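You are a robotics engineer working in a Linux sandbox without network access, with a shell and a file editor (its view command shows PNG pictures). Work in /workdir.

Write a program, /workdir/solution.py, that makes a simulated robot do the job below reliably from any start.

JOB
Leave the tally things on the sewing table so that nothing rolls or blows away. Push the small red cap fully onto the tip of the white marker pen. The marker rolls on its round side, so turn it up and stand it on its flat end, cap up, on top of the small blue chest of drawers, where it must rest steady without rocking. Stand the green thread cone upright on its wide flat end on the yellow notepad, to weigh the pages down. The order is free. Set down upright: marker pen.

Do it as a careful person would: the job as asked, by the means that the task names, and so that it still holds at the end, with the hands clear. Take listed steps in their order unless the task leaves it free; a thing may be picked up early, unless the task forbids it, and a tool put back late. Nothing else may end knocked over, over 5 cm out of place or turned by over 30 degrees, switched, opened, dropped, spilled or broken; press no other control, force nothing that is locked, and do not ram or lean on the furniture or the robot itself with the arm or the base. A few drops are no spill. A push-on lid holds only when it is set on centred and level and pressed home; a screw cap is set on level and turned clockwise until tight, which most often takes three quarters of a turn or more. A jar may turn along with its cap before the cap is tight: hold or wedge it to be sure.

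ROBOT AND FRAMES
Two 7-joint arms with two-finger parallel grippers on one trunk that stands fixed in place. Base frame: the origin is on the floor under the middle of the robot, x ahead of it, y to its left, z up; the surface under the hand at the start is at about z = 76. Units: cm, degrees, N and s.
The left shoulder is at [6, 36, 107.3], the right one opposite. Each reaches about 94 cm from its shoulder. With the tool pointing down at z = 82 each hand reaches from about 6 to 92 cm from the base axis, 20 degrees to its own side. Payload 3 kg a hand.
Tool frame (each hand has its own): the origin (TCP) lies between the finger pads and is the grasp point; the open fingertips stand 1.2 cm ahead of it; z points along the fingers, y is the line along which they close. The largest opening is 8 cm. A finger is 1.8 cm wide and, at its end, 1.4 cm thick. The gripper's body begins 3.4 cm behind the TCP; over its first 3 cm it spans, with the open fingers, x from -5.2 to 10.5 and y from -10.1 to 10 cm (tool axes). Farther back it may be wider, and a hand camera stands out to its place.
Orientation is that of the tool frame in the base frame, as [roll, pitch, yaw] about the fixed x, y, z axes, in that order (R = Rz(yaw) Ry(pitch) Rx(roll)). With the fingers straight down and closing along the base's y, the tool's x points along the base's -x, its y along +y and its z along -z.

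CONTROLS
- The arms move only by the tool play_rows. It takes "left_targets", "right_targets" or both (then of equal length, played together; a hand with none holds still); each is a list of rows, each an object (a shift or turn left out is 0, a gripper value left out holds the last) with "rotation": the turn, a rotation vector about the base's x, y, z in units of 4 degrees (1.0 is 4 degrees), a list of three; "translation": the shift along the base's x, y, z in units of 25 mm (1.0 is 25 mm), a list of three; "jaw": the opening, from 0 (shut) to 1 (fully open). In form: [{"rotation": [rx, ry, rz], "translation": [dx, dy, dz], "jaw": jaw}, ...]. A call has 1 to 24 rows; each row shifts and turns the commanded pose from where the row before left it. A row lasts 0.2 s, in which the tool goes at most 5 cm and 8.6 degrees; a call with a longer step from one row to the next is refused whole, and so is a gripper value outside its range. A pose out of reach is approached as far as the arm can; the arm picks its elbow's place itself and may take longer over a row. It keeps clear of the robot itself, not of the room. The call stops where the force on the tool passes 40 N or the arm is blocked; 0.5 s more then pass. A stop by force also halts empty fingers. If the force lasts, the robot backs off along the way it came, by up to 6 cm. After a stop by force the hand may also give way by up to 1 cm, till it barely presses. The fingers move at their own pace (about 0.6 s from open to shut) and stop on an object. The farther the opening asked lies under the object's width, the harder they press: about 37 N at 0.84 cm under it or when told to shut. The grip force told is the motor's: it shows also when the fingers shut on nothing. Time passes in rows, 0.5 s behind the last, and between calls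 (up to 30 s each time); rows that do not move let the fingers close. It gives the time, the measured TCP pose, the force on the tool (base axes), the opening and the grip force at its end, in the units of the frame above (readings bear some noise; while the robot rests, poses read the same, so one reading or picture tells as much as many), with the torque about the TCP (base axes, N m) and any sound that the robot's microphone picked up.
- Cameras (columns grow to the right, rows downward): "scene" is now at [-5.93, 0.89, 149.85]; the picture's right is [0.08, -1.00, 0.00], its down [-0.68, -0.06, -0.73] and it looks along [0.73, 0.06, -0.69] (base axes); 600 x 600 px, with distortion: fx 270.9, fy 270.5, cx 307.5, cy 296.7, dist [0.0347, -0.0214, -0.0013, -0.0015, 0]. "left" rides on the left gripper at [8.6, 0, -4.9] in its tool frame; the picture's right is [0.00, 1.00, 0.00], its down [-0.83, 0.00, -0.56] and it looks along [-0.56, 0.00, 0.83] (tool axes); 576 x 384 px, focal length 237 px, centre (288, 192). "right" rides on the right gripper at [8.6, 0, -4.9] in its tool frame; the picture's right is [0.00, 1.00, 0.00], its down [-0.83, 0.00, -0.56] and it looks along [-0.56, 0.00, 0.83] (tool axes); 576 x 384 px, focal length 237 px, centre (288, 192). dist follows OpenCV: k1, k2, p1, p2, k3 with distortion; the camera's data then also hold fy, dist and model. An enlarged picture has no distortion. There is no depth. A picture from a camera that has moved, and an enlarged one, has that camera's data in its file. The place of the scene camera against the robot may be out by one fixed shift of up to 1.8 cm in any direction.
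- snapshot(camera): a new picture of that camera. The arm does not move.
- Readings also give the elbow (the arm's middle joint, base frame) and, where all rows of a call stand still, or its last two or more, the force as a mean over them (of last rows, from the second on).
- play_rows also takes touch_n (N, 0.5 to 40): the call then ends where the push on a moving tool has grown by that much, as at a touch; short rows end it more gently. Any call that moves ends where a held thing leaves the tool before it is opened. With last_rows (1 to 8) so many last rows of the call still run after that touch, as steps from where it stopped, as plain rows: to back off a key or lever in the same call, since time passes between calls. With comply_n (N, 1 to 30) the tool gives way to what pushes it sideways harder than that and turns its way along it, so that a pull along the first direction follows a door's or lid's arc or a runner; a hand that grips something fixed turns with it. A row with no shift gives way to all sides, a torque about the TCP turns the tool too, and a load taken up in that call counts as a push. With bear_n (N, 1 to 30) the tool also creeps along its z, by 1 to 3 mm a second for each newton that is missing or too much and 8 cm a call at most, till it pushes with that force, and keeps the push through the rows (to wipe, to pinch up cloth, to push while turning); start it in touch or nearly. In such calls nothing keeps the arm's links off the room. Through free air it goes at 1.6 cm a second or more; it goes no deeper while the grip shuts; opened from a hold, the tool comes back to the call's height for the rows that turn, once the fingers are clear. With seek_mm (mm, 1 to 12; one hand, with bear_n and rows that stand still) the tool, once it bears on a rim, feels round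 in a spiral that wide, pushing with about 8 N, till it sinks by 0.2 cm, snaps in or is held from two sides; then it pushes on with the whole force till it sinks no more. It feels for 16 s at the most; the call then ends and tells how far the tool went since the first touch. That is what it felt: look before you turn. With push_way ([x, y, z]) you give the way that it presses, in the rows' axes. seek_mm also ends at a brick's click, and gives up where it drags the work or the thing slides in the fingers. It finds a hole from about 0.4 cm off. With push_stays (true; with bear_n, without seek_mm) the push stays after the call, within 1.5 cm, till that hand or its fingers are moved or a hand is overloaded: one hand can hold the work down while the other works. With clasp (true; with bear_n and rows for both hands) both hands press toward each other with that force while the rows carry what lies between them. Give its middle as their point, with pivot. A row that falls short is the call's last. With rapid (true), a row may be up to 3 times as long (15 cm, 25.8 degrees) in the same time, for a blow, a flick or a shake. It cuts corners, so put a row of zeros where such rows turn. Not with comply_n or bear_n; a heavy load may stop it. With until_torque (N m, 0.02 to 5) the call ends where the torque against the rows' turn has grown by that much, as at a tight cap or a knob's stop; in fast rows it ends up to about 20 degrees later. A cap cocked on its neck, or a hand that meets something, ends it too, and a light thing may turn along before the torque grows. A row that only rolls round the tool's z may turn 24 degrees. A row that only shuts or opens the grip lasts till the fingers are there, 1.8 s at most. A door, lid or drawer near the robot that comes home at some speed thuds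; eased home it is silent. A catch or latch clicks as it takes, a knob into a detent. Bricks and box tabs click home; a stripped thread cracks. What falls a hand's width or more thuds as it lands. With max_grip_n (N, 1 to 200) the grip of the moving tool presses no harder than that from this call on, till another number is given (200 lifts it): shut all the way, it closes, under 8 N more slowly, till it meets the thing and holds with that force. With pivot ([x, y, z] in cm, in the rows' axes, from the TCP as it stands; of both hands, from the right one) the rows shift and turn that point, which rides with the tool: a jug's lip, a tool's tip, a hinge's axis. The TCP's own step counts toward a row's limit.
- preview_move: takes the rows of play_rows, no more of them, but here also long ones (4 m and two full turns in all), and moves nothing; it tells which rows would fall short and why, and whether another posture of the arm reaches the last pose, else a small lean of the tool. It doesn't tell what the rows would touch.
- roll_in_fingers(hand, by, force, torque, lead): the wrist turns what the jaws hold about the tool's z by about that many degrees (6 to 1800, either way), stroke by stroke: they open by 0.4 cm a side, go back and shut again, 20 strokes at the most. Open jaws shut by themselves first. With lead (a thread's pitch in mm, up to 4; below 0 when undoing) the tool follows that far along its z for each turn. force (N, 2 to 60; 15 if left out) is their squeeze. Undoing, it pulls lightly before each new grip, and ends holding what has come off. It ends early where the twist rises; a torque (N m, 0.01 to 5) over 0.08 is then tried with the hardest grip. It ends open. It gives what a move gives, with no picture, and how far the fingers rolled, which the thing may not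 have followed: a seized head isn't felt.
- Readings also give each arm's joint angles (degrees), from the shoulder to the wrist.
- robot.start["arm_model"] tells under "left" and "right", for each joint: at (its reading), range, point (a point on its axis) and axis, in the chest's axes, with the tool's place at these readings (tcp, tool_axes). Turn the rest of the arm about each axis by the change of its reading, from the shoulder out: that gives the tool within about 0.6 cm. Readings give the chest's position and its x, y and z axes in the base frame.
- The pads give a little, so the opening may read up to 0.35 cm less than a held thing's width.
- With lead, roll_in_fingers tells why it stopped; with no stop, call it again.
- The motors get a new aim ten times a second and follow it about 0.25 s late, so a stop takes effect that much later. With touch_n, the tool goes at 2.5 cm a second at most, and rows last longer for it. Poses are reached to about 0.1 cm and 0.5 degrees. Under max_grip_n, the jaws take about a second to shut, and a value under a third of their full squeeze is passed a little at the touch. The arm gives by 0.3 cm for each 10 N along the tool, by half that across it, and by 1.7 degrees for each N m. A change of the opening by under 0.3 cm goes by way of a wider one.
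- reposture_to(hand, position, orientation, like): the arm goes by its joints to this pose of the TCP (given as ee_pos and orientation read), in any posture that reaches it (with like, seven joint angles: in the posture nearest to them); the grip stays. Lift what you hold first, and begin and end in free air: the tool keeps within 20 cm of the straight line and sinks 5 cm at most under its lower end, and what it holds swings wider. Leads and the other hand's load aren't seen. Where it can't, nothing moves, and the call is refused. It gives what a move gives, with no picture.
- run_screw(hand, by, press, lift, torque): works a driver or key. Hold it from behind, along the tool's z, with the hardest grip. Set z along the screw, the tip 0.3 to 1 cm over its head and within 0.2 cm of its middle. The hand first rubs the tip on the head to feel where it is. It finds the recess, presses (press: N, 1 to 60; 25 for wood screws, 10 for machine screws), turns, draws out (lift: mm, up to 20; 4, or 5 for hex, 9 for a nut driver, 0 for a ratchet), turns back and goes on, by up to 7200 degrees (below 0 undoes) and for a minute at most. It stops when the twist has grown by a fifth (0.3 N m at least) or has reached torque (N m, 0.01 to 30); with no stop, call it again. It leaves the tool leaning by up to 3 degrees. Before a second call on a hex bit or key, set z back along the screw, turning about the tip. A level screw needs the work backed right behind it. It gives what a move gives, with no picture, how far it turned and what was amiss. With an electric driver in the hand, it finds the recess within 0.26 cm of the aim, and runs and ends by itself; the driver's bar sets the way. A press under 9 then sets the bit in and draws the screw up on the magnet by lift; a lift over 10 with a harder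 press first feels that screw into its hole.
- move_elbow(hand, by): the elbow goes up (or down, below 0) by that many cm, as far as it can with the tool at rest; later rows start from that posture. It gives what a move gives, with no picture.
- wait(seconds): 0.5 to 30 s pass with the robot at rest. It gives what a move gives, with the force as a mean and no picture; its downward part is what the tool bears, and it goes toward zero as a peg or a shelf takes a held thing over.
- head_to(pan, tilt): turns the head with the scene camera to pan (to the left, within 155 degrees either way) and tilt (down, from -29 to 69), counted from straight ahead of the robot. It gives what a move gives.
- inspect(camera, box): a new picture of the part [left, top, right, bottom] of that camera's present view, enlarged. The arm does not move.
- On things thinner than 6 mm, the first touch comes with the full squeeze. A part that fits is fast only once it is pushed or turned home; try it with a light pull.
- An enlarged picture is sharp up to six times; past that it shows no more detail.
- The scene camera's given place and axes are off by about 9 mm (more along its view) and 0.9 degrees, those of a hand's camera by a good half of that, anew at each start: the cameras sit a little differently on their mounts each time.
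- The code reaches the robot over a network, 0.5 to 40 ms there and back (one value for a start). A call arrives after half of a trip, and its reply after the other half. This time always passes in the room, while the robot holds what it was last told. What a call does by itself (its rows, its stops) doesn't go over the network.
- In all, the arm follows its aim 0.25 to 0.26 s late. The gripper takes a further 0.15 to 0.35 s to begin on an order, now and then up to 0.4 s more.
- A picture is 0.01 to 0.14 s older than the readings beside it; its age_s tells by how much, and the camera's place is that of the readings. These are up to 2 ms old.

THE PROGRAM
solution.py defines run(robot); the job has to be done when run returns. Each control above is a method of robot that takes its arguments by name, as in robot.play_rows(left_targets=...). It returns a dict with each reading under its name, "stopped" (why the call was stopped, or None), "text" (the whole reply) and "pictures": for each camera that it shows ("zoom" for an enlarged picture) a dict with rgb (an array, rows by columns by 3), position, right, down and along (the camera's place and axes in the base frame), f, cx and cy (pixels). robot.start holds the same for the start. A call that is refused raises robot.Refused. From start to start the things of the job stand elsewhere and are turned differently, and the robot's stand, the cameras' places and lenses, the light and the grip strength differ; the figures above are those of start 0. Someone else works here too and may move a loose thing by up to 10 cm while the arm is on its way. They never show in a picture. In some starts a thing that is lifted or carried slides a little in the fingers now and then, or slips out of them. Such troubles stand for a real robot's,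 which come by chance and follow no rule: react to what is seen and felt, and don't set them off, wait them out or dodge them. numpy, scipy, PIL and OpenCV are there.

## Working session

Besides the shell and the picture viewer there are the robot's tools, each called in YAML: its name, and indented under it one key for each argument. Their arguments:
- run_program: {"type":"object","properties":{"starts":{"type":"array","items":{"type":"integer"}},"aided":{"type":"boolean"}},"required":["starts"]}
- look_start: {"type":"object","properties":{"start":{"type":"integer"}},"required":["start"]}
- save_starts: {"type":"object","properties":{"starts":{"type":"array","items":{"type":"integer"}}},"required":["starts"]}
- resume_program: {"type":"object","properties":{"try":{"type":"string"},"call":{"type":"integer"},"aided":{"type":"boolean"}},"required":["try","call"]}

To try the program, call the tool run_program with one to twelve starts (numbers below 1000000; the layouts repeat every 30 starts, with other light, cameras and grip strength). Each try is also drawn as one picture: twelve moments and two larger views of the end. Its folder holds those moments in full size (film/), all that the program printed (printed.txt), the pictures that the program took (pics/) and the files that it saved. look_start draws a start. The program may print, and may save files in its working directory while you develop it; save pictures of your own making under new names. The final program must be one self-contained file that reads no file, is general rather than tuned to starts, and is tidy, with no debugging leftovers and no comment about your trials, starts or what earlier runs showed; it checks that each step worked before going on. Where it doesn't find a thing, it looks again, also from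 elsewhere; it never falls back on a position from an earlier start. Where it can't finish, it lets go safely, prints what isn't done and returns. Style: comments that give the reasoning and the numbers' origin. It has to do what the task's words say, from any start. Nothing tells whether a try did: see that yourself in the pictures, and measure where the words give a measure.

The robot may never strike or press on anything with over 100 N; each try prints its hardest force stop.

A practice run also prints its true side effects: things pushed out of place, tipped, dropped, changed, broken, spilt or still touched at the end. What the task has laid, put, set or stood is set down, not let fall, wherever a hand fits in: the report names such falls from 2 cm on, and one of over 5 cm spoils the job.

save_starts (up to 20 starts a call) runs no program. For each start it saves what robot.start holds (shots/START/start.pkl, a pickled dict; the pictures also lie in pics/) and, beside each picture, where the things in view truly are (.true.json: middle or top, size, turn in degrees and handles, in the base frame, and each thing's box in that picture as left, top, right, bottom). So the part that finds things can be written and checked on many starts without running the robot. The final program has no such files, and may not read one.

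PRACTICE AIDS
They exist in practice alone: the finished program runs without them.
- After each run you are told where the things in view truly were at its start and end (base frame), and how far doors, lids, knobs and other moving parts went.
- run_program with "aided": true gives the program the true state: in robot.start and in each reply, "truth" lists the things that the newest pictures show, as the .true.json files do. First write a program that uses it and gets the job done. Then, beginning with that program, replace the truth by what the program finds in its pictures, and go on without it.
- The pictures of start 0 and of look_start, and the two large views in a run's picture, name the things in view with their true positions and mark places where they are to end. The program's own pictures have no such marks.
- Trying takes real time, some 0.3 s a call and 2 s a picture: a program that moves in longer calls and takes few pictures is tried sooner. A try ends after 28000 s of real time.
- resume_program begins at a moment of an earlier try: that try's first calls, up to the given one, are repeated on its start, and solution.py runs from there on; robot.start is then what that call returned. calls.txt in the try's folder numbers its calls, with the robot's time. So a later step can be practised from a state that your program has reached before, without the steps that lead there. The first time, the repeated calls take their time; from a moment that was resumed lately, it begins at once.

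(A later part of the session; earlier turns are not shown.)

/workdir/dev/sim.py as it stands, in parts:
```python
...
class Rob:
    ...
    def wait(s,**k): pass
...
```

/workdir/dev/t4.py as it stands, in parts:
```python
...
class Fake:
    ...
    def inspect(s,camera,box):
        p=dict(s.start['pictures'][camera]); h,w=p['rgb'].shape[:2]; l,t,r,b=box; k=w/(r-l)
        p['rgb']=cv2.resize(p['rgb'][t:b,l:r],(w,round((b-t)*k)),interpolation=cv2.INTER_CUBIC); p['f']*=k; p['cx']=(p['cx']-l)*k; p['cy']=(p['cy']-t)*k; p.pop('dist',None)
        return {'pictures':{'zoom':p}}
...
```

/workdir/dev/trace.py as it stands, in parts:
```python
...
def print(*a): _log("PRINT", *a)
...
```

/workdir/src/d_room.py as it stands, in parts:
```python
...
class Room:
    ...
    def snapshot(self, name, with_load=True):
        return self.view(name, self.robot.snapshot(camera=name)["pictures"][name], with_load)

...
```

run_program:
  starts: [47,50,53,54]
  aided: true

```text
start 47: the program ran to its end; ended at 588 s after 436 calls; force stops 0; side effects: marker/cap is still touched; picture: runs/023_start47/film.png
truly, at the start (base frame, cm): marker pen middle [61.9, 30.9, 76.9], turned 124.0 degrees; small parts chest middle [76.6, 11.4, 82.1], turned -14.0 degrees; green thread cone middle [70.6, -32.1, 82.0], turned 46.0 degrees; tally pad middle [92.9, -29.4, 76.4], turned -93.0 degrees; marker cap middle [58.0, 19.8, 78.3], turned 180.0 degrees; red thread cone middle [73.5, -4.0, 89.0], turned 180.0 degrees; handwheel middle [88.3, 19.5, 96.2], turned to 0.0 degrees (shut 0.0, open 360.0)
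truly, at the end (base frame, cm): marker pen middle [77.1, 11.3, 94.3], turned -85.0 degrees; small parts chest middle [76.6, 11.4, 82.1], turned -14.0 degrees; green thread cone middle [70.6, -32.1, 82.0], turned 46.0 degrees; tally pad middle [92.9, -29.4, 76.4], turned -93.0 degrees; marker cap middle [68.7, 10.1, 100.5], turned -31.0 degrees; red thread cone middle [73.5, -4.0, 89.0], turned 180.0 degrees; handwheel middle [88.3, 19.5, 96.2], turned to 0.0 degrees (shut 0.0, open 360.0); bobbin winder latch middle [93.3, 16.9, 102.0], turned to -35.0 degrees (shut -35.0, open 10.0); speed dial middle [93.9, 23.5, 103.7], turned to 0.0 degrees (shut -90.0, open 90.0); bobbin winder spindle middle [96.5, 17.4, 101.4], turned to 0.0 degrees (shut 0.0, open 360.0); needle lamp switch middle [108.2, 20.0, 101.5], turned to -40.0 degrees (shut -40.0, open 40.0)
truly, parts that move: handwheel turns from 0 (shut) to 360 (open) degrees: 0 at the start, 0 to 0 on the way, 0 at the end; stitch length dial turns from -105 (shut) to 105 (open) degrees: -15 at the start, -15 to -15 on the way, -15 at the end; reverse lever turns from 0 (shut) to 25 (open) degrees: -0 at the start, -0 to -0 on the way, -0 at the end; bobbin winder latch turns from -35 (shut) to 10 (open) degrees: -35 at the start, -35 to -35 on the way, -35 at the end; bobbin winder spindle turns from 0 (shut) to 360 (open) degrees: 0 at the start, 0 to 0 on the way, 0 at the end; upper parts drawer slides from 0 (shut) to 110 (open) mm: 0 at the start, 0 to 0 on the way, 0 at the end; speed dial turns from -90 (shut) to 90 (open) degrees: 0 at the start, 0 to 0 on the way, 0 at the end; needle lamp switch turns from -40 (shut) to 40 (open) degrees: -40 at the start, -40 to -40 on the way, -40 at the end

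start 50: the program ran to its end; ended at 488 s after 381 calls; force stops 0; side effects: marker/cap is still touched; picture: runs/023_start50/film.png
truly, at the start (base frame, cm): marker pen middle [61.9, 35.9, 76.9], turned 124.0 degrees; small parts chest middle [79.1, 14.9, 82.1], turned 84.0 degrees; green thread cone middle [56.1, -12.8, 82.0], turned -30.0 degrees; tally pad middle [92.0, -22.2, 76.4], turned -85.0 degrees; marker cap middle [58.0, 24.8, 78.3], turned 180.0 degrees; red thread cone middle [73.5, 1.0, 89.0], turned 180.0 degrees; upper parts drawer middle [79.2, 15.6, 83.7], slid to 0.0 (shut 0.0, open 11.0); handwheel middle [88.3, 24.5, 96.2], turned to 0.0 degrees (shut 0.0, open 360.0); lower parts drawer middle [79.2, 15.6, 77.9], slid to 0.0 (shut 0.0, open 11.0)
truly, at the end (base frame, cm): marker pen middle [78.4, 13.9, 94.3], turned -78.0 degrees; small parts chest middle [79.1, 14.9, 82.1], turned 84.0 degrees; green thread cone middle [56.1, -12.8, 82.0], turned -30.0 degrees; tally pad middle [92.0, -22.2, 76.4], turned -85.0 degrees; marker cap middle [75.0, 16.9, 106.9], turned -151.0 degrees; handwheel middle [88.3, 24.5, 96.2], turned to 0.0 degrees (shut 0.0, open 360.0); bobbin winder latch middle [93.3, 21.9, 102.0], turned to -35.0 degrees (shut -35.0, open 10.0); bobbin winder spindle middle [96.5, 22.4, 101.4], turned to 0.0 degrees (shut 0.0, open 360.0); upper parts drawer middle [79.2, 15.6, 83.7], slid to 0.0 (shut 0.0, open 11.0); red thread cone middle [73.5, 1.0, 89.0], turned 180.0 degrees; stitch length dial middle [96.5, 30.6, 92.8], turned to -15.0 degrees (shut -105.0, open 105.0); lower parts drawer middle [79.2, 15.6, 77.9], slid to 0.0 (shut 0.0, open 11.0); reverse lever middle [96.3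, 31.0, 86.8], turned to -0.0 degrees (shut 0.0, open 25.0); needle lamp switch middle [108.3, 25.0, 101.5], turned to -40.0 degrees (shut -40.0, open 40.0)
truly, parts that move: upper parts drawer slides from 0 (shut) to 110 (open) mm: 0 at the start, 0 to 0 on the way, 0 at the end; handwheel turns from 0 (shut) to 360 (open) degrees: 0 at the start, 0 to 0 on the way, 0 at the end; lower parts drawer slides from 0 (shut) to 110 (open) mm: 0 at the start, 0 to 0 on the way, 0 at the end; bobbin winder latch turns from -35 (shut) to 10 (open) degrees: -35 at the start, -35 to -35 on the way, -35 at the end; stitch length dial turns from -105 (shut) to 105 (open) degrees: -15 at the start, -15 to -15 on the way, -15 at the end; reverse lever turns from 0 (shut) to 25 (open) degrees: -0 at the start, -0 to -0 on the way, -0 at the end; speed dial turns from -90 (shut) to 90 (open) degrees: 0 at the start, 0 to 0 on the way, 0 at the end; bobbin winder spindle turns from 0 (shut) to 360 (open) degrees: 0 at the start, 0 to 0 on the way, 0 at the end

start 53: the program ran to its end; ended at 563 s after 420 calls; force stops 0; side effects: marker/cap is still touched; picture: runs/023_start53/film.png
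truly, at the start (base frame, cm): marker pen middle [66.9, 25.9, 76.9], turned 124.0 degrees; small parts chest middle [82.0, 7.5, 82.1], turned -53.0 degrees; green thread cone middle [64.0, -31.4, 82.0], turned 22.0 degrees; tally pad middle [85.9, -34.0, 76.4], turned 87.0 degrees; marker cap middle [63.0, 14.8, 78.3], turned 180.0 degrees; red thread cone middle [78.5, -9.0, 89.0], turned 180.0 degrees
truly, at the end (base frame, cm): marker pen middle [80.9, 8.5, 94.3], turned -72.0 degrees; small parts chest middle [82.0, 7.5, 82.1], turned -53.0 degrees; green thread cone middle [64.0, -31.4, 82.0], turned 22.0 degrees; tally pad middle [85.9, -34.0, 76.4], turned 87.0 degrees; marker cap middle [74.5, 8.7, 100.5], turned -150.0 degrees; handwheel middle [93.3, 14.5, 96.2], turned to 0.0 degrees (shut 0.0, open 360.0); red thread cone middle [78.5, -9.0, 89.0], turned 180.0 degrees; bobbin winder latch middle [98.3, 11.8, 102.0], turned to -35.0 degrees (shut -35.0, open 10.0); speed dial middle [98.9, 18.5, 103.7], turned to 0.0 degrees (shut -90.0, open 90.0); bobbin winder spindle middle [101.5, 12.4, 101.4], turned to 0.0 degrees (shut 0.0, open 360.0); reverse lever middle [101.3, 21.0, 86.8], turned to -0.0 degrees (shut 0.0, open 25.0); needle lamp switch middle [113.2, 15.0, 101.5], turned to -40.0 degrees (shut -40.0, open 40.0)
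truly, parts that move: handwheel turns from 0 (shut) to 360 (open) degrees: 0 at the start, 0 to 0 on the way, 0 at the end; stitch length dial turns from -105 (shut) to 105 (open) degrees: -15 at the start, -15 to -15 on the way, -15 at the end; reverse lever turns from 0 (shut) to 25 (open) degrees: -0 at the start, -0 to -0 on the way, -0 at the end; bobbin winder latch turns from -35 (shut) to 10 (open) degrees: -35 at the start, -35 to -35 on the way, -35 at the end; bobbin winder spindle turns from 0 (shut) to 360 (open) degrees: 0 at the start, 0 to 0 on the way, 0 at the end; speed dial turns from -90 (shut) to 90 (open) degrees: 0 at the start, 0 to 0 on the way, 0 at the end; needle lamp switch turns from -40 (shut) to 40 (open) degrees: -40 at the start, -40 to -40 on the way, -40 at the end

start 54: the program crashed; ended at 137 s after 102 calls; force stops 0; side effects: marker/cap is still touched; picture: runs/023_start54/film.png
truly, at the start (base frame, cm): marker pen middle [61.9, 30.9, 76.9], turned 124.0 degrees; small parts chest middle [81.3, 24.4, 82.1], turned 153.0 degrees; green thread cone middle [57.0, -34.8, 82.0], turned -105.0 degrees; tally pad middle [77.0, -24.8, 76.4], turned -16.0 degrees; marker cap middle [58.0, 19.8, 78.3], turned 180.0 degrees; red thread cone middle [73.5, -4.0, 89.0], turned 180.0 degrees; upper parts drawer middle [80.7, 24.7, 83.7], slid to 0.0 (shut 0.0, open 11.0); handwheel middle [88.3, 19.5, 96.2], turned to 0.0 degrees (shut 0.0, open 360.0); lower parts drawer middle [80.7, 24.7, 77.9], slid to 0.0 (shut 0.0, open 11.0); bobbin winder latch middle [93.3, 16.9, 102.0], turned to -35.0 degrees (shut -35.0, open 10.0)
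truly, at the end (base frame, cm): marker pen middle [77.3, 26.1, 100.5], turned -89.0 degrees; small parts chest middle [81.3, 24.4, 82.1], turned 153.0 degrees; green thread cone middle [57.0, -34.8, 82.0], turned -105.0 degrees; tally pad middle [77.0, -24.8, 76.4], turned -16.0 degrees; marker cap middle [77.2, 26.0, 106.8], turned 151.0 degrees; handwheel middle [88.3, 19.5, 96.2], turned to 0.0 degrees (shut 0.0, open 360.0); bobbin winder latch middle [93.3, 16.9, 102.0], turned to -35.0 degrees (shut -35.0, open 10.0); stitch button middle [100.2, 23.0, 102.5], slid to -0.0 (shut 0.0, open 0.3); upper parts drawer middle [80.7, 24.7, 83.7], slid to 0.0 (shut 0.0, open 11.0); stitch length dial middle [96.5, 25.6, 92.8], turned to -15.0 degrees (shut -105.0, open 105.0); reverse lever middle [96.3, 26.0, 86.8], turned to -0.0 degrees (shut 0.0, open 25.0); lower parts drawer middle [80.7, 24.7, 77.9], slid to 0.0 (shut 0.0, open 11.0); red thread cone middle [73.5, -4.0, 89.0], turned 180.0 degrees; binding strip middle [107.7, 21.0, 76.3]; binding strip middle [108.7, 22.4, 76.3]
truly, parts that move: upper parts drawer slides from 0 (shut) to 110 (open) mm: 0 at the start, 0 to 0 on the way, 0 at the end; handwheel turns from 0 (shut) to 360 (open) degrees: 0 at the start, 0 to 0 on the way, 0 at the end; lower parts drawer slides from 0 (shut) to 110 (open) mm: 0 at the start, 0 to 0 on the way, 0 at the end; bobbin winder latch turns from -35 (shut) to 10 (open) degrees: -35 at the start, -35 to -35 on the way, -35 at the end; stitch length dial turns from -105 (shut) to 105 (open) degrees: -15 at the start, -15 to -15 on the way, -15 at the end; reverse lever turns from 0 (shut) to 25 (open) degrees: -0 at the start, -0 to -0 on the way, -0 at the end; speed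 dial turns from -90 (shut) to 90 (open) degrees: 0 at the start, 0 to 0 on the way, 0 at the end; bobbin winder spindle turns from 0 (shut) to 360 (open) degrees: 0 at the start, 0 to 0 on the way, 0 at the end
Traceback (most recent call last):
  File "solution.py", line 1568, in run
    _run(_Robot(robot))
    ~~~~^^^^^^^^^^^^^^^
  File "solution.py", line 1590, in _run
    room.measure_load(arm); room.confirm(arm, MARKER)
                            ~~~~~~~~~~~~^^^^^^^^^^^^^
  File "solution.py", line 1026, in confirm
    self.expect(shape, arm.side, wide)
    ~~~~~~~~~~~^^^^^^^^^^^^^^^^^^^^^^^
  File "solution.py", line 995, in expect
    raise Setback(f"the {shape.name} is not where it was")
<run_path>.Setback: the marker is not where it was
```

```bash
cd /workdir && for r in 47 53 50 54; do echo == $r; grep -E "PRINT (test|hook|take|Try)" runs/023_start$r/trace.txt | sed -E 's/^\[[0-9]+ [0-9]+s\] PRINT //; s/ +/ /g; s/\[ /[/g; s/ \]/]/g' | awk '/^test/{printf "%s ",$0; next}{print}' | sed 's/hook True//; s/marker //; s/grip //; s/test //' | cut -c1-170; done
```

```text
== 47
take left 78 open 1.6
take cap left 20 open 2.09
take cap left 95 open 1.68
Trying again: the cap was in an awkward place and had to be moved first
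take cap left 80 open 1.95
0 0 0.2 [76.56 11.21] [-2.6 0.11 1.22] [0.98 0. -0.19]  [0.26, 0.22, 0.05, -0.04, -0.28, -0.6, -1.32]
0 0 0.42 [76.64 11.21] [-2.62 0.09 1.26] [0.98 0. -0.18]  [0.4, 0.21, 0.02, -0.13, -0.26, -0.62, -1.27]
-0.25 0 0.2 [76.74 11.19] [-2.62 0.13 1.25] [0.98 0. -0.18] hook False [0.49, 0.36, 0.43, 0.33, 0.28, 0.2, 0.18]
-0.25 0 0.42 [76.74 11.19] [-2.65 0.13 1.23] [0.98 0. -0.18] hook False [0.34, 0.2, 0.37, 0.38, 0.27, 0.2, 0.2]
0.25 0 0.2 [76.73 11.18] [-2.65 0.1 1.27] [0.98 0. -0.18]  [0.36, 0.09, 0.19, 0.11, -0.17, -0.38, -1.14]
0.25 0 0.42 [77.06 11.16] [-2.64 0.09 1.21] [0.98 0. -0.18] hook False [0.27, 0.17, 0.21, 0.18, 0.18, 0.21, 0.19]
0 0.25 0.2 [77.1 11.18] [-2.57 0.14 1.18] [0.98 0. -0.18]  [0.32, 0.17, 0.09, 0.0, -0.26, -0.48, -1.1]
0 0.25 0.42 [77.29 11.31] [-2.64 0.11 1.19] [0.98 0. -0.18] hook False [1.11]
0 -0.25 0.2 [77.26 11.33] [-2.63 0.09 1.23] [0.98 0. -0.18] hook False [0.57, 0.26, 0.42, 0.35, 0.28, 0.22, 0.21]
0 -0.25 0.42 [77.26 11.33] [-2.61 0.12 1.23] [0.98 0. -0.18] hook False [0.46, 0.28, 0.45, 0.39, 0.29, 0.24, 0.24]
-0.45 0 0.2 [77.27 11.29] [-2.62 0.09 1.21] [0.98 0. -0.18] hook False [0.25, 0.44, 0.48, 0.42, 0.34, 0.25, 0.23]
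-0.45 0 0.42 [77.23 11.29] [-2.59 0.11 1.22] [0.98 0. -0.18] hook False [0.38, 0.42, 0.56, 0.45, 0.37, 0.29, 0.25]
0.45 0 0.2 [77.24 11.3] [-2.6 0.11 1.2] [0.98 0. -0.18] hook False [1.15]
0.45 0 0.42 [77.2 11.31] [-2.58 0.12 1.2] [0.98 0. -0.19] hook False [1.16]
== 53
take left 78 open 1.66
take cap left 20 open 2.13
take cap left 95 open 1.95
Trying again: the cap was in an awkward place and had to be moved first
take cap left 80 open 1.93
0 0 0.2 [81.52 8.4] [-2.62 -0.19 1.06] [0.98 -0. -0.19] hook False [0.42, 0.11, 0.03, 0.13, 0.17, 0.21, 0.21]
0 0 0.42 [81.1 8.51] [-2.64 -0.18 1.03] [0.98 -0. -0.18]  [0.41, 0.13, 0.07, -0.08, -0.27, -0.57, -1.1]
-0.25 0 0.2 [81.03 8.54] [-2.64 -0.19 1.04] [0.98 -0. -0.18] hook False [0.33, 0.37, 0.44, 0.35, 0.27, 0.22, 0.22]
-0.25 0 0.42 [80.98 8.54] [-2.67 -0.19 1.02] [0.98 -0. -0.18]  [0.26, 0.11, 0.05, -0.1, -0.21, -0.51, -1.15]
0.25 0 0.2 [80.71 8.58] [-2.66 -0.18 1.04] [0.98 -0. -0.18] hook False [1.07]
0.25 0 0.42 [80.74 8.59] [-2.66 -0.17 1.03] [0.98 -0. -0.18]  [0.31, 0.16, -0.01, -0.11, -0.33, -0.58, -1.21]
0 0.25 0.2 [81.15 8.73] [-2.68 -0.19 1.06] [0.98 -0. -0.18] hook False [0.37, 0.23, 0.35, 0.29, 0.21, 0.18, 0.23]
0 0.25 0.42 [81.1 8.74] [-2.66 -0.17 1.04] [0.98 -0. -0.18] hook False [0.42, 0.23, 0.42, 0.36, 0.3, 0.22, 0.22]
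0 -0.25 0.2 [81.08 8.78] [-2.67 -0.17 1.04] [0.98 -0. -0.18]  [0.34, 0.2, 0.07, -0.11, -0.36, -0.63, -1.15]
0 -0.25 0.42 [81.11 8.52] [-2.67 -0.2 1.07] [0.98 -0. -0.18] hook False [0.32, 0.2, 0.34, 0.37, 0.26, 0.21, 0.21]
-0.45 0 0.2 [81.07 8.54] [-2.66 -0.18 1.04] [0.98 -0. -0.18] hook False [1.1]
-0.45 0 0.42 [81.05 8.52] [-2.68 -0.19 1.03] [0.98 -0. -0.18] hook False [0.43, 0.35, 0.48, 0.37, 0.32, 0.22, 0.2]
0.45 0 0.2 [81.02 8.56] [-2.7 -0.19 1.04] [0.98 -0. -0.17] hook False [1.11]
0.45 0 0.42 [81.04 8.53] [-2.7 -0.18 1.05] [0.98 -0. -0.17] hook False [1.08]
== 50
take left 78 open 1.63
take cap left 20 open 1.7
0 0 0.2 [77.27 14.97] [1.28 -0.16 3.25] [-0.34 0. -0.94] hook False [0.31, 0.04, 0.23, 0.21, 0.12, 0.05, 0.04]
0 0 0.42 [77.29 14.94] [1.28 -0.15 3.27] [-0.35 -0. -0.94]  [0.22, -0.01, -0.1, -0.25, -0.41, -0.71, -1.32]
-0.25 0 0.2 [77.11 14.84] [1.19 -0.14 3.42] [-0.34 -0. -0.94]  [0.41, -0.12, -0.22, -0.39, -0.52, -0.75, -1.13]
-0.25 0 0.42 [77.11 14.78] [1.3 -0.15 3.28] [-0.35 0. -0.94]  [0.39, -0.08, -0.12, -0.21, -0.38, -0.68, -1.29]
0.25 0 0.2 [77.33 14.58] [1.28 -0.16 3.27] [-0.34 0. -0.94]  [0.44, -0.05, -0.17, -0.32, -0.62, -0.93, -1.15]
0.25 0 0.42 [77.17 14.68] [1.53 -0.15 3.13] [-0.47 0. -0.88]  [0.3, -0.12, -0.13, -0.15, -0.22, -0.32, -0.91]
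0 0.25 0.2 [78.34 13.79] [2.05 -0.18 2.89] [-0.58 0. -0.82] hook False [0.98]
0 0.25 0.42 [78.34 13.73] [1.96 -0.16 2.92] [-0.57 0. -0.82] hook False [1.04]
0 -0.25 0.2 [78.33 13.79] [1.81 -0.17 3.01] [-0.54 0. -0.84] hook False [1.01]
0 -0.25 0.42 [78.34 13.75] [1.71 -0.18 3.03] [-0.46 -0. -0.89] hook False [1.02]
-0.45 0 0.2 [78.33 13.79] [1.84 -0.16 2.99] [-0.52 0. -0.85]  [0.26, -0.31, -0.58, -0.92, -1.24, -1.44, -1.05]
-0.45 0 0.42 [78.35 13.75] [1.76 -0.18 3.] [-0.51 -0. -0.86] hook False [1.02]
0.45 0 0.2 [78.35 13.78] [1.87 -0.16 3.01] [-0.53 0. -0.85] hook False [0.33, 0.03, 0.14, 0.12, 0.14, 0.09, 0.09]
0.45 0 0.42 [78.38 13.77] [2.08 -0.14 2.89] [-0.57 0. -0.82] hook False [0.93]
== 54
take left 78 open 1.66
take cap left 20 open 2.12
0 0 0.2 [79.86 25.28] [1.24 0.31 3.26] [-0.32 -0. -0.95]  [0.39, -0.03, -0.08, -0.18, -0.32, -0.59, -1.24]
```

```bash
cd /workdir && grep -l seek_mm runs/*/solution.py | tr '\n' ' '; cat > solution.py <<'EOF'
import numpy as np
np.set_printoptions(precision=3, suppress=True, linewidth=200)
def run(robot):
    P = lambda r: np.array(r["left_ee_pos"])
    def go(d, n=1, tail=0, **k):
        return robot.play_rows(left_targets=[{"translation": (np.array(d) / n / 2.5).tolist()}] * n + [{}] * tail, **k)
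    r = go((12, -10, -3), 8); p = P(r)
    def series(tag, ds, **k):
        nonlocal p
        out = []
        for d in ds:
            q = P(go(d, **k)); out.append(q - p - d); p = q
        print(tag, "step errors x100:", " ".join(",".join(f"{100*v:.0f}" for v in e) for e in out))
    series("zero", [np.zeros(3)] * 5)
    series("x.05", [np.array([.05, 0, 0])] * 8)
    series("-x.05", [np.array([-.05, 0, 0])] * 8)
    series("z.1", [np.array([0, 0, .1])] * 6)
    series("-z.1", [np.array([0, 0, -.1])] * 6)
    series("+-x.4", [np.array([.4 * s, 0, 0]) for s in (1, -1) * 4], n=4)
    series("+-z1", [np.array([0, 0, 1. * s]) for s in (1, -1) * 4], n=6)
    series("+-z1 touch", [np.array([0, 0, 1. * s]) for s in (1, -1) * 4], n=6, touch_n=1.5)
    series("+-z1 tail", [np.array([0, 0, 1. * s]) for s in (1, -1) * 4], n=6, tail=4)
    for t in range(4):
        goal = p + np.array([(-1) ** t, 0.5, (-1) ** (t // 2)]); out = []
        for k in range(6):
            p = P(go(goal - p, 2)); out.append(p - goal)
        print("loop", " ".join(",".join(f"{100*v:.0f}" for v in e) for e in out))
    out = []
    for k in range(5):
        q = P(robot.wait(seconds=0.5)); out.append(q - p)
    print("wait", np.array(out).tolist())
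EOF
```

```text
runs/008_start0/solution.py 
```

run_program:
  starts: [47]
  aided: true

```text
start 47: the program ran to its end; ended at 112 s after 95 calls; force stops 0; side effects: none; picture: runs/024_start47/film.png
truly, at the start (base frame, cm): marker pen middle [61.9, 30.9, 76.9], turned 124.0 degrees; small parts chest middle [76.6, 11.4, 82.1], turned -14.0 degrees; green thread cone middle [70.6, -32.1, 82.0], turned 46.0 degrees; tally pad middle [92.9, -29.4, 76.4], turned -93.0 degrees; marker cap middle [58.0, 19.8, 78.3], turned 180.0 degrees; red thread cone middle [73.5, -4.0, 89.0], turned 180.0 degrees; handwheel middle [88.3, 19.5, 96.2], turned to 0.0 degrees (shut 0.0, open 360.0)
truly, at the end (base frame, cm): marker pen middle [61.9, 30.9, 76.9], turned 124.0 degrees; small parts chest middle [76.6, 11.4, 82.1], turned -14.0 degrees; green thread cone middle [70.6, -32.1, 82.0], turned 46.0 degrees; tally pad middle [92.9, -29.4, 76.4], turned -93.0 degrees; red thread cone middle [73.5, -4.0, 89.0], turned 180.0 degrees; marker cap middle [58.0, 19.8, 78.3], turned 180.0 degrees; handwheel middle [88.3, 19.5, 96.2], turned to 0.0 degrees (shut 0.0, open 360.0); stitch length dial middle [96.5, 25.6, 92.8], turned to -15.0 degrees (shut -105.0, open 105.0); reverse lever middle [96.3, 26.0, 86.8], turned to -0.0 degrees (shut 0.0, open 25.0)
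truly, parts that move: handwheel turns from 0 (shut) to 360 (open) degrees: 0 at the start, 0 to 0 on the way, 0 at the end; stitch length dial turns from -105 (shut) to 105 (open) degrees: -15 at the start, -15 to -15 on the way, -15 at the end; reverse lever turns from 0 (shut) to 25 (open) degrees: -0 at the start, -0 to -0 on the way, -0 at the end
zero step errors x100: 0,6,2 0,0,0 0,0,0 0,0,0 0,0,0
x.05 step errors x100: -5,0,0 3,-2,-11 7,1,2 -4,8,12 3,3,-3 -4,1,-9 6,-1,11 -3,10,1
-x.05 step errors x100: 4,-9,0 5,0,0 -4,-2,3 4,10,-4 6,0,0 -6,-11,3 5,0,0 -6,-2,1
z.1 step errors x100: 3,1,-0 -1,11,-12 -1,1,14 1,0,-1 -2,-2,5 1,1,1
-z.1 step errors x100: -1,1,-0 1,2,-11 -2,-3,-0 0,0,10 -12,-9,-4 11,-1,0
+-x.4 step errors x100: 6,1,-2 -7,12,-4 1,0,2 10,-14,5 -7,9,-7 6,-10,3 -9,9,-3 -2,10,-2
+-z1 step errors x100: 2,-15,13 9,2,-14 -4,-6,5 -7,19,0 11,-11,5 -8,0,0 -2,11,-7 -4,-11,10
+-z1 touch step errors x100: 1,-3,-9 5,-7,2 9,3,-6 -4,2,10 -7,0,6 -1,5,-12 12,-4,-2 -10,-2,3
+-z1 tail step errors x100: 0,2,-4 9,3,1 -7,7,-2 2,-3,4 1,-2,-1 1,-3,1 -3,0,5 7,-9,-6
loop -11,18,8 0,-6,-7 -3,-6,2 7,4,2 -3,4,2 -3,-9,-7
loop -9,11,5 6,-6,-9 5,-4,4 -4,5,5 4,6,-7 7,-3,7
loop -5,-3,0 -7,8,4 6,-3,-7 -11,-2,2 2,-2,-12 0,-3,5
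loop 1,16,-1 5,-10,3 4,4,1 -7,-1,4 6,-4,-1 -5,-3,-4
wait [[0.00999999999999801, 0.0, 0.0], [0.00999999999999801, 0.0, 0.0], [0.00999999999999801, 0.0, 0.0], [0.00999999999999801, 0.0, 0.0], [0.00999999999999801, 0.0, 0.0]]
```

```bash
cd /workdir && cat > solution.py <<'EOF'
import numpy as np
np.set_printoptions(precision=3, suppress=True, linewidth=200)
def run(robot):
    P = lambda r: np.array(r["left_ee_pos"])
    def go(d, n=1, tail=0, **k):
        return robot.play_rows(left_targets=[{"translation": (np.array(d) / n / 2.5).tolist()}] * n + [{}] * tail, **k)
    cap = np.array([58.0, 19.8, 78.3])
    r = go(cap + (-3, 0, 12) - P(robot.start), 8); go((0, 0, 0))
    def proj(p):
        d = cap - p["position"]; return np.array([p["cx"] + p["f"] * (d @ p["right"]) / (d @ p["along"]), p["cy"] + p["f"] * (d @ p["down"]) / (d @ p["along"])]), d @ p["along"]
    u, v = proj(robot.snapshot(camera="left")["pictures"]["left"])[0]
    box = [int(u - 75), int(v - 50), int(u + 75), int(v + 50)]
    first = None
    for k in range(22):
        if k: r = go((0, 0.04, 0) if k < 12 else (0, -0.04, 0))
        p = robot.inspect(camera="left", box=box)["pictures"]["zoom"]
        c = p["rgb"].astype(float); m = (c[..., 0] - c[..., 1] > 0.2 * (c[..., 0] + c[..., 1]) + 3)
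        seen = np.argwhere(m).mean(0)[::-1]; told, depth = proj(p)
        if first is None: first = seen, told, P(r)
        s = 100 * depth / p["f"]
        print(k, "seen", ((seen - first[0]) * s).round(0), "told", ((told - first[1]) * s).round(0), "read", (100 * (P(r) - first[2])).round(0))
EOF
```

```text
(no output)
```

run_program:
  starts: [47]
  aided: true

```text
start 47: the program ran to its end; ended at 19 s after 46 calls; force stops 0; side effects: none; picture: runs/025_start47/film.png
truly, at the start (base frame, cm): marker pen middle [61.9, 30.9, 76.9], turned 124.0 degrees; small parts chest middle [76.6, 11.4, 82.1], turned -14.0 degrees; green thread cone middle [70.6, -32.1, 82.0], turned 46.0 degrees; tally pad middle [92.9, -29.4, 76.4], turned -93.0 degrees; marker cap middle [58.0, 19.8, 78.3], turned 180.0 degrees; red thread cone middle [73.5, -4.0, 89.0], turned 180.0 degrees; handwheel middle [88.3, 19.5, 96.2], turned to 0.0 degrees (shut 0.0, open 360.0)
truly, at the end (base frame, cm): marker pen middle [61.9, 30.9, 76.9], turned 124.0 degrees; small parts chest middle [76.6, 11.4, 82.1], turned -14.0 degrees; green thread cone middle [70.6, -32.1, 82.0], turned 46.0 degrees; tally pad middle [92.9, -29.4, 76.4], turned -93.0 degrees; marker cap middle [58.0, 19.8, 78.3], turned 180.0 degrees; red thread cone middle [73.5, -4.0, 89.0], turned 180.0 degrees; handwheel middle [88.3, 19.5, 96.2], turned to 0.0 degrees (shut 0.0, open 360.0)
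truly, parts that move: handwheel turns from 0 (shut) to 360 (open) degrees: 0 at the start, 0 to 0 on the way, 0 at the end; reverse lever turns from 0 (shut) to 25 (open) degrees: -0 at the start, -0 to -0 on the way, -0 at the end; stitch length dial turns from -105 (shut) to 105 (open) degrees: -15 at the start, -15 to -15 on the way, -15 at the end
0 seen [0. 0.] told [0. 0.] read [0. 0. 0.]
1 seen [-11.   6.] told [-13.   6.] read [ -4.   6. -12.]
2 seen [-10.   6.] told [-13.   6.] read [ -4.   6. -12.]
3 seen [-22.   7.] told [-22.   6.] read [ -3.  17. -11.]
4 seen [-29.   3.] told [-27.   5.] read [-5. 22. -6.]
5 seen [-36.   5.] told [-38.   5.] read [-4. 31. -8.]
6 seen [-35.   4.] told [-38.   4.] read [-4. 31. -7.]
7 seen [-36.  -5.] told [-38.  -5.] read [ 8. 32. -5.]
8 seen [-47.  -2.] told [-49.  -4.] read [ 6. 42. -8.]
9 seen [-47.  -4.] told [-48.  -6.] read [ 6. 41. -7.]
10 seen [-57.  -2.] told [-58.  -0.] read [ 5. 52. -5.]
11 seen [-57.  -4.] told [-57.  -1.] read [ 5. 51. -5.]
12 seen [-57.  -3.] told [-57.  -1.] read [ 5. 51. -5.]
13 seen [-57.  -3.] told [-57.  -1.] read [ 5. 51. -5.]
14 seen [-47. -10.] told [-47. -11.] read [ 8. 42.  6.]
15 seen [-47. -10.] told [-47. -11.] read [ 7. 42.  5.]
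16 seen [-47. -13.] told [-48. -13.] read [18. 42. -7.]
17 seen [-37. -14.] told [-40. -15.] read [16. 33. -3.]
18 seen [-26. -15.] told [-29. -14.] read [18. 21. -4.]
19 seen [-27. -13.] told [-29. -13.] read [18. 22. -5.]
20 seen [-17. -11.] told [-15. -13.] read [ 8. 12.  4.]
21 seen [-17. -12.] told [-16. -14.] read [ 9. 12.  4.]
```

```bash
cd /workdir && grep -E "load cap|PRINT hook|TRUTH" runs/023_start50/trace.txt | sed -E 's/ +/ /g; s/\[ /[/g; s/ \]/]/g; s/load cap //; s/open [0-9.]+ //; s/ yaw.*//' | sed -n 12,34p | cut -c1-130; echo; grep -E "load cap|sight marker" runs/023_start47/trace.txt | sed -E 's/ +/ /g; s/\[ /[/g; s/ \]/]/g; s/load cap //; s/open [0-9.]+ //; s/ yaw.*//' | sed -n 9,17p | cut -c1-130;  grep -E "load cap|sight marker" runs/023_start53/trace.txt | sed -E 's/ +/ /g; s/\[ /[/g; s/ \]/]/g; s/load cap //; s/open [0-9.]+ //; s/ yaw.*//' | sed -n 9,17p | cut -c1-130; grep -n -B12 -A12 seek_mm runs/008_start0/solution.py | head -60
```

```text
[157 209s] [1.3 -0.15 3.28] z[-0.35 0. -0.94] h-134 tilt 1.2 iou 0.91 | err [-0.13 0.03 0.07] true tilt 1
[172 233s] PRINT hook True [0.39, -0.08, -0.12, -0.21, -0.38, -0.68, -1.29]
[177 238s] [1.28 -0.16 3.28] z[-0.35 0. -0.94] h-134 tilt 1.2 iou 0.97 | err [-0.15 0.05 0.07] true tilt 1
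[182 240s] [1.28 -0.16 3.27] z[-0.34 0. -0.94] h-133 tilt 0.8 iou 0.91 | err [-0.11 0.04 0.08] true tilt 1
[197 264s] PRINT hook True [0.44, -0.05, -0.17, -0.32, -0.62, -0.93, -1.15]
[202 269s] [1.46 -0.14 3.13] z[-0.44 0. -0.9] h-132 tilt 7.4 iou 0.94 | err [-0.09 0.04 0.12] true tilt 1
[209 272s] [1.53 -0.15 3.13] z[-0.47 0. -0.88] h-132 tilt 8.9 iou 0.89 | err [-0.06 -0.02 0.07] true tilt 1
[224 300s] PRINT hook True [0.3, -0.12, -0.13, -0.15, -0.22, -0.32, -0.91]
[229 305s] [1.52 -0.15 3.14] z[-0.5 0. -0.87] h-131 tilt 10.7 iou 0.97 | err [0.02 -0.07 -0.01] true tilt 1
[236 308s] [2.05 -0.18 2.89] z[-0.58 0. -0.82] h-104 tilt 16.2 iou 0.86 | err [-0.29 0.13 0.] true tilt 1
[238 315s] PRINT hook False [0.98]
[245 320s] [1.57 -0.16 3.12] z[-0.5 0. -0.87] h-91 tilt 11.0 iou 0.87 | err [-0.14 -0.05 0.02] true tilt 1
[253 327s] [1.96 -0.16 2.92] z[-0.57 0. -0.82] h-89 tilt 15.7 iou 0.85 | err [-0.26 0.05 0.02] true tilt 1
[255 335s] PRINT hook False [1.04]
[262 339s] [1.59 -0.17 3.13] z[-0.5 0. -0.86] h-85 tilt 11.3 iou 0.87 | err [-0.09 -0.02 0.05] true tilt 2
[269 345s] [1.81 -0.17 3.01] z[-0.54 0. -0.84] h-85 tilt 13.6 iou 0.84 | err [-0.25 0.05 0.06] true tilt 2
[271 352s] PRINT hook False [1.01]
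[278 357s] [1.27 -0.2 3.21] z[-0.34 -0. -0.94] h-85 tilt 1.1 iou 0.89 | err [-0.17 0.05 0.04] true tilt 2
[285 363s] [1.71 -0.18 3.03] z[-0.46 -0. -0.89] h-87 tilt 8.3 iou 0.85 | err [-0.34 0.06 0.12] true tilt 2
[287 369s] PRINT hook False [1.02]
[294 374s] [1.56 -0.14 3.13] z[-0.47 -0. -0.88] h-85 tilt 9.2 iou 0.87 | err [-0.09 0.01 0.08] true tilt 2
[301 379s] [1.84 -0.16 2.99] z[-0.52 0. -0.85] h-85 tilt 12.2 iou 0.84 | err [-0.25 0.1 0.1] true tilt 2
[316 408s] PRINT hook True [0.26, -0.31, -0.58, -0.92, -1.24, -1.44, -1.05]

[132 187s] [-2.6 0.11 1.22] z[0.98 0. -0.19] h-83 tilt 0.6 iou 0.97 | err [-0.12 -0.12 0.24] true tilt 1
[152 218s] [-2.61 0.13 1.21] z[0.98 0. -0.18] h-84 tilt 0.6 iou 0.94 | err [-0.09 -0.14 0.21] true tilt 1
[154 218s] sight marker left [76.64 11.21 88.2] z[0. 0. 1.] h-56 iou 0.96 seen 0.97 | err [0.14 0.01 -0.] true tilt 0
[157 222s] [-2.62 0.09 1.26] z[0.98 0. -0.18] h-84 tilt 0.4 iou 0.97 | err [-0.08 -0.12 0.2] true tilt 0
[177 253s] [-2.58 0.15 1.19] z[0.98 0. -0.18] h-83 tilt 0.6 iou 0.94 | err [-0.13 -0.09 0.28] true tilt 0
[179 253s] sight marker left [76.74 11.19 88.2] z[0. 0. 1.] h-55 iou 0.96 seen 0.97 | err [0.14 -0.01 -0.] true tilt 0
[182 258s] [-2.62 0.13 1.25] z[0.98 0. -0.18] h-84 tilt 0.6 iou 0.97 | err [-0.06 -0.14 0.22] true tilt 0
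[202 284s] [-2.6 0.14 1.2] z[0.98 0. -0.18] h-83 tilt 0.3 iou 0.94 | err [-0.11 -0.18 0.21] true tilt 0
[204 284s] sight marker left [76.74 11.19 88.2] z[0. 0. 1.] h-56 iou 0.96 seen 0.97 | err [0.14 -0.01 -0.] true tilt 0
[129 185s] [-2.62 -0.19 1.06] z[0.98 -0. -0.19] h84 tilt 0.8 iou 0.96 | err [-0.01 0.19 0.21] true tilt 0
[149 211s] [-2.65 -0.21 1.04] z[0.98 -0. -0.18] h84 tilt 0.5 iou 0.94 | err [-0.06 0.15 0.19] true tilt 0
[151 211s] sight marker left [81.1 8.51 88.2] z[-0. -0. 1.] h-37 iou 0.96 seen 0.97 | err [0.1 0.01 0.] true tilt 0
[154 216s] [-2.64 -0.18 1.03] z[0.98 -0. -0.18] h84 tilt 0.6 iou 0.96 | err [-0.09 0.21 0.24] true tilt 0
[174 245s] [-2.63 -0.19 1.04] z[0.98 -0. -0.18] h84 tilt 0.7 iou 0.94 | err [-0.03 0.2 0.21] true tilt 1
[176 245s] sight marker left [81.03 8.54 88.2] z[-0. -0. 1.] h-38 iou 0.97 seen 0.97 | err [0.13 0.04 0.] true tilt 0
[179 250s] [-2.64 -0.19 1.04] z[0.98 -0. -0.18] h84 tilt 0.7 iou 0.97 | err [-0.1 0.16 0.25] true tilt 1
[199 276s] [-2.68 -0.17 1.04] z[0.98 -0. -0.18] h84 tilt 0.7 iou 0.94 | err [-0.05 0.18 0.22] true tilt 1
[201 276s] sight marker left [80.98 8.54 88.2] z[-0. -0. 1.] h-38 iou 0.97 seen 0.97 | err [0.08 0.04 0.] true tilt 0
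25-    R3=down(0,20)
26-    def go(p):
27-        for k in range(8):
28-            b.go('left',p,R3); print('  ',b.r['left_ee_pos'],b.r['left_orientation'])
29-            if np.linalg.norm(np.array(p)-b.r['left_ee_pos'])<.04: break
30-    go([77.17,28.06,104.2]); go([77.17,28.06,103.2])
31-    robot.inspect(camera='left',box=[216,125,360,221]); 
32-    for k in range(12):
33-        b.r=robot.play_rows(left_targets=[{'translation':[0,0,-.1/2.5]}]*1+[{}]*2); say('down')
34-        if b.r['stopped'] or b.r['left_force'][2]>28: break
35-    robot.inspect(camera='left',box=[216,125,360,221]); 
36-    if b.r['left_ee_pos'][2]>102.6:
37:        b.r=robot.play_rows(left_targets=[{}]*24,bear_n=25,seek_mm=3,push_way=[0,0,-1]); say('seek')
38-    robot.inspect(camera='left',box=[216,125,360,221]); 
```

```bash
cd /workdir && ls && wc -l src/* && cat dev/build.sh && cat src/a_head.py
```

```text
dev
pics
runs
shots
solution.py
src
src_v1
start0
summ.py
  160 src/a_head.py
  304 src/b_vision.py
  285 src/c_motion.py
  313 src/d_room.py
  417 src/e_job.py
 1479 total
#!/bin/bash
cd /workdir; cat src/[a-e]_*.py > solution.py
[ "$1" != final ] && cat dev/trace.py >> solution.py
[ "$1" == inject ] && echo "_INJECT = $2" >> solution.py
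python3 -c "import ast;ast.parse(open('solution.py').read())"
"""Cap the marker, stand it on the chest of drawers, and stand the green cone on the notepad.

One hand stands the marker on the chest and then pushes the cap onto it from above, so the job
also works where only one arm reaches that side of the table.  Things are found by fitting their
outlines to the pictures; every move is first played on a model of the arm and checked against a
model of the table.  Units: cm, degrees, N.  A pose is a 4 x 4 matrix in the base frame.
"""
import contextlib
import itertools

import cv2
import numpy as np
from scipy.ndimage import binary_fill_holes, map_coordinates
from scipy.optimize import least_squares
from scipy.spatial.transform import Rotation

TABLE_Z, FULL_OPENING = 76.0, 8.0   # given with the robot
TABLE_WIDTH = 80.0                  # this and all sizes below are measured in the cameras' pictures
CHEST_SIZE = (16.0, 18.0, 12.2)     # the drawers pull out along the first of these
PAD_SIZE = (21.0, 27.5, 0.8)        # the yellow page, without its red binding
BARREL_TOP, NECK_TOP = 8.77, 11.27  # marker: heights of the two steps over its flat end
UP = np.array([0.0, 0.0, 1.0])


class Setback(Exception):
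    """A step went wrong in a way that a fresh look and another try may mend."""


class NoWay(Setback):
    """None of the wished poses can be reached without touching something."""


# ---------------------------------------------------------------- geometry

def unit(v):
    return np.asarray(v, float) / np.linalg.norm(v)


def level(heading):
    """The horizontal unit vector of a heading."""
    return np.array([np.cos(np.radians(heading)), np.sin(np.radians(heading)), 0.0])


def heading_of(v):
    return float(np.degrees(np.arctan2(v[1], v[0])))


def angle_between(a, b):
    return float(np.degrees(np.arccos(np.clip(unit(a) @ unit(b), -1, 1))))


def make_pose(position=(0, 0, 0), turn=(0, 0, 0)):
    """The pose at a position, turned by a rotation vector."""
    pose = np.eye(4)
    pose[:3, :3] = Rotation.from_rotvec(turn, degrees=True).as_matrix()
    pose[:3, 3] = position
    return pose


def shifted(pose, by):
    return make_pose(by) @ pose


def turned(pose, turn, about):
    return make_pose(about, turn) @ make_pose(-np.asarray(about)) @ pose


def swung(pose, direction, about):
    """A pose turned by the least angle that brings its z into a direction."""
    return turned(pose, Rotation.align_vectors(direction, pose[:3, 2])[0].as_rotvec(degrees=True), about)


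def apply(pose, points):
    return np.asarray(points, float) @ pose[:3, :3].T + pose[:3, 3]


def stands(pose):
    return pose[2, 2] > 0.9


def tool_pose(position, heading, tilt):
    """Fingers down and camera behind, then tilted so that the fingers point towards the heading."""
    down = make_pose(turn=(0, 180 - tilt, 0))
    return make_pose(position, heading * UP) @ down


def backed_off(tool, distance):
    return tool @ make_pose(-distance * UP)


def loose(width):
    """The opening that leaves 1.3 cm on each side of a thing."""
    return min(width + 2.6, FULL_OPENING)


# ---------------------------------------------------------------- the things' shapes

def lathe(*profile):
    """Points round a convex turned part, from its (height, radius) pairs."""
    a = np.linspace(0, 2 * np.pi, 40, endpoint=False)
    return np.vstack([np.c_[r * np.cos(a), r * np.sin(a), np.full_like(a, z)] for z, r in profile])


def cuboid(size, foot=(0, 0, 0)):
    corners = itertools.product((-0.5, 0.5), (-0.5, 0.5), (0, 1))
    return np.array(list(corners)) * size + foot


class Shape:
    """A thing in its own frame: the origin under its foot, z upwards when it stands.

    Only its coloured parts are listed, as convex solids or as faces of four corners, since white
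    and grey do not show against the table.
    A grip is the TCP's height on the axis, the tool's tilt from it, and a price for that choice.
    """

    def __init__(self, name, colour, parts, match, length=0.0, radius=0.0, slant=0.0, top_grips=(), side_grips=()):
        self.name, self.colour, self.parts = name, colour, parts
        self.top_grips, self.side_grips = top_grips, side_grips
        self.match = match          # the least overlap with a picture that counts as seeing it
        self.length, self.radius = length, radius
        self.slant = slant          # how far the axis dips when the thing lies on its side
        points = np.vstack(parts)
        self.low, self.high = points.min(0), points.max(0)
        self.middle = UP * (self.low + self.high) / 2
        self.reach = np.linalg.norm(points - self.middle, axis=1).max()

    def grips(self, pose):
        return stands(pose) and self.top_grips or self.side_grips

    def resting(self, floor, heading, lying):
        """The pose on a level floor, with the coloured middle over the base frame's origin."""
        pose = make_pose(turn=heading * UP)
        if lying:
            pose = pose @ make_pose(turn=(0, 90 + self.slant, 0))
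        x, y, _ = apply(pose, self.middle)
        return shifted(pose, (-x, -y, floor + (self.radius if lying else 0.0)))


# Grips tilted below zero come from the side with the camera towards the top, as a lying thing
# needs.  The cone is held just under the end of its winding, where the palm clears its tube.
MARKER = Shape("marker", "red",
               [lathe((BARREL_TOP, 0.56), (10.75, 0.56), (11.33, 0.29)),
                lathe((11.33, 0.19), (11.92, 0.19), (12.2, 0.02))],
               match=0.75, length=12.2, radius=0.9, side_grips=((6.2, -78, 0), (6.2, -88, 5), (6.2, -68, 25)))
CAP = Shape("cap", "red",
            [lathe((0, 0.9), (4.49, 0.9), (4.75, 0.7)), cuboid((0.44, 0.32, 3.5), (1.02, 0, 0.82))],
            match=0.78, length=4.75, radius=0.9,
            top_grips=((3.5, 20, 0), (3.5, 32, 3), (3.6, 45, 10), (3.5, 5, 10), (3.4, -20, 20), (3.3, -40, 25)),
            side_grips=((2.9, -80, 0), (2.9, -62, 5)))
PEN = Shape("capped marker", "red", [part + BARREL_TOP * UP for part in CAP.parts],
            match=0.78, length=BARREL_TOP + CAP.length, radius=0.9, side_grips=MARKER.side_grips)
BARREL = Shape("barrel", "white", [lathe((0, 1.0), (BARREL_TOP, 1.0))], match=1)   # 0.1 cm too wide
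CONE = Shape("cone", "green", [lathe((0.4, 2.95), (1.2, 3.38), (10.3, 2.43))],
             match=0.65, length=12.0, radius=3.4, slant=6.0,
             top_grips=((9.0, 10, 0), (9.0, 28, 3), (9.0, 45, 10)), side_grips=((8.0, -80, 0),))
# The chest is blue on its top, back and flanks; the drawers on its +x side are grey.
CHEST = Shape("chest", "blue", [cuboid(CHEST_SIZE)[corners] for corners in
                                ([1, 3, 5, 7], [0, 1, 2, 3], [0, 1, 4, 5], [2, 3, 6, 7])], match=0.7)
PAD = Shape("pad", "yellow", [cuboid(PAD_SIZE)], match=0.6)
```

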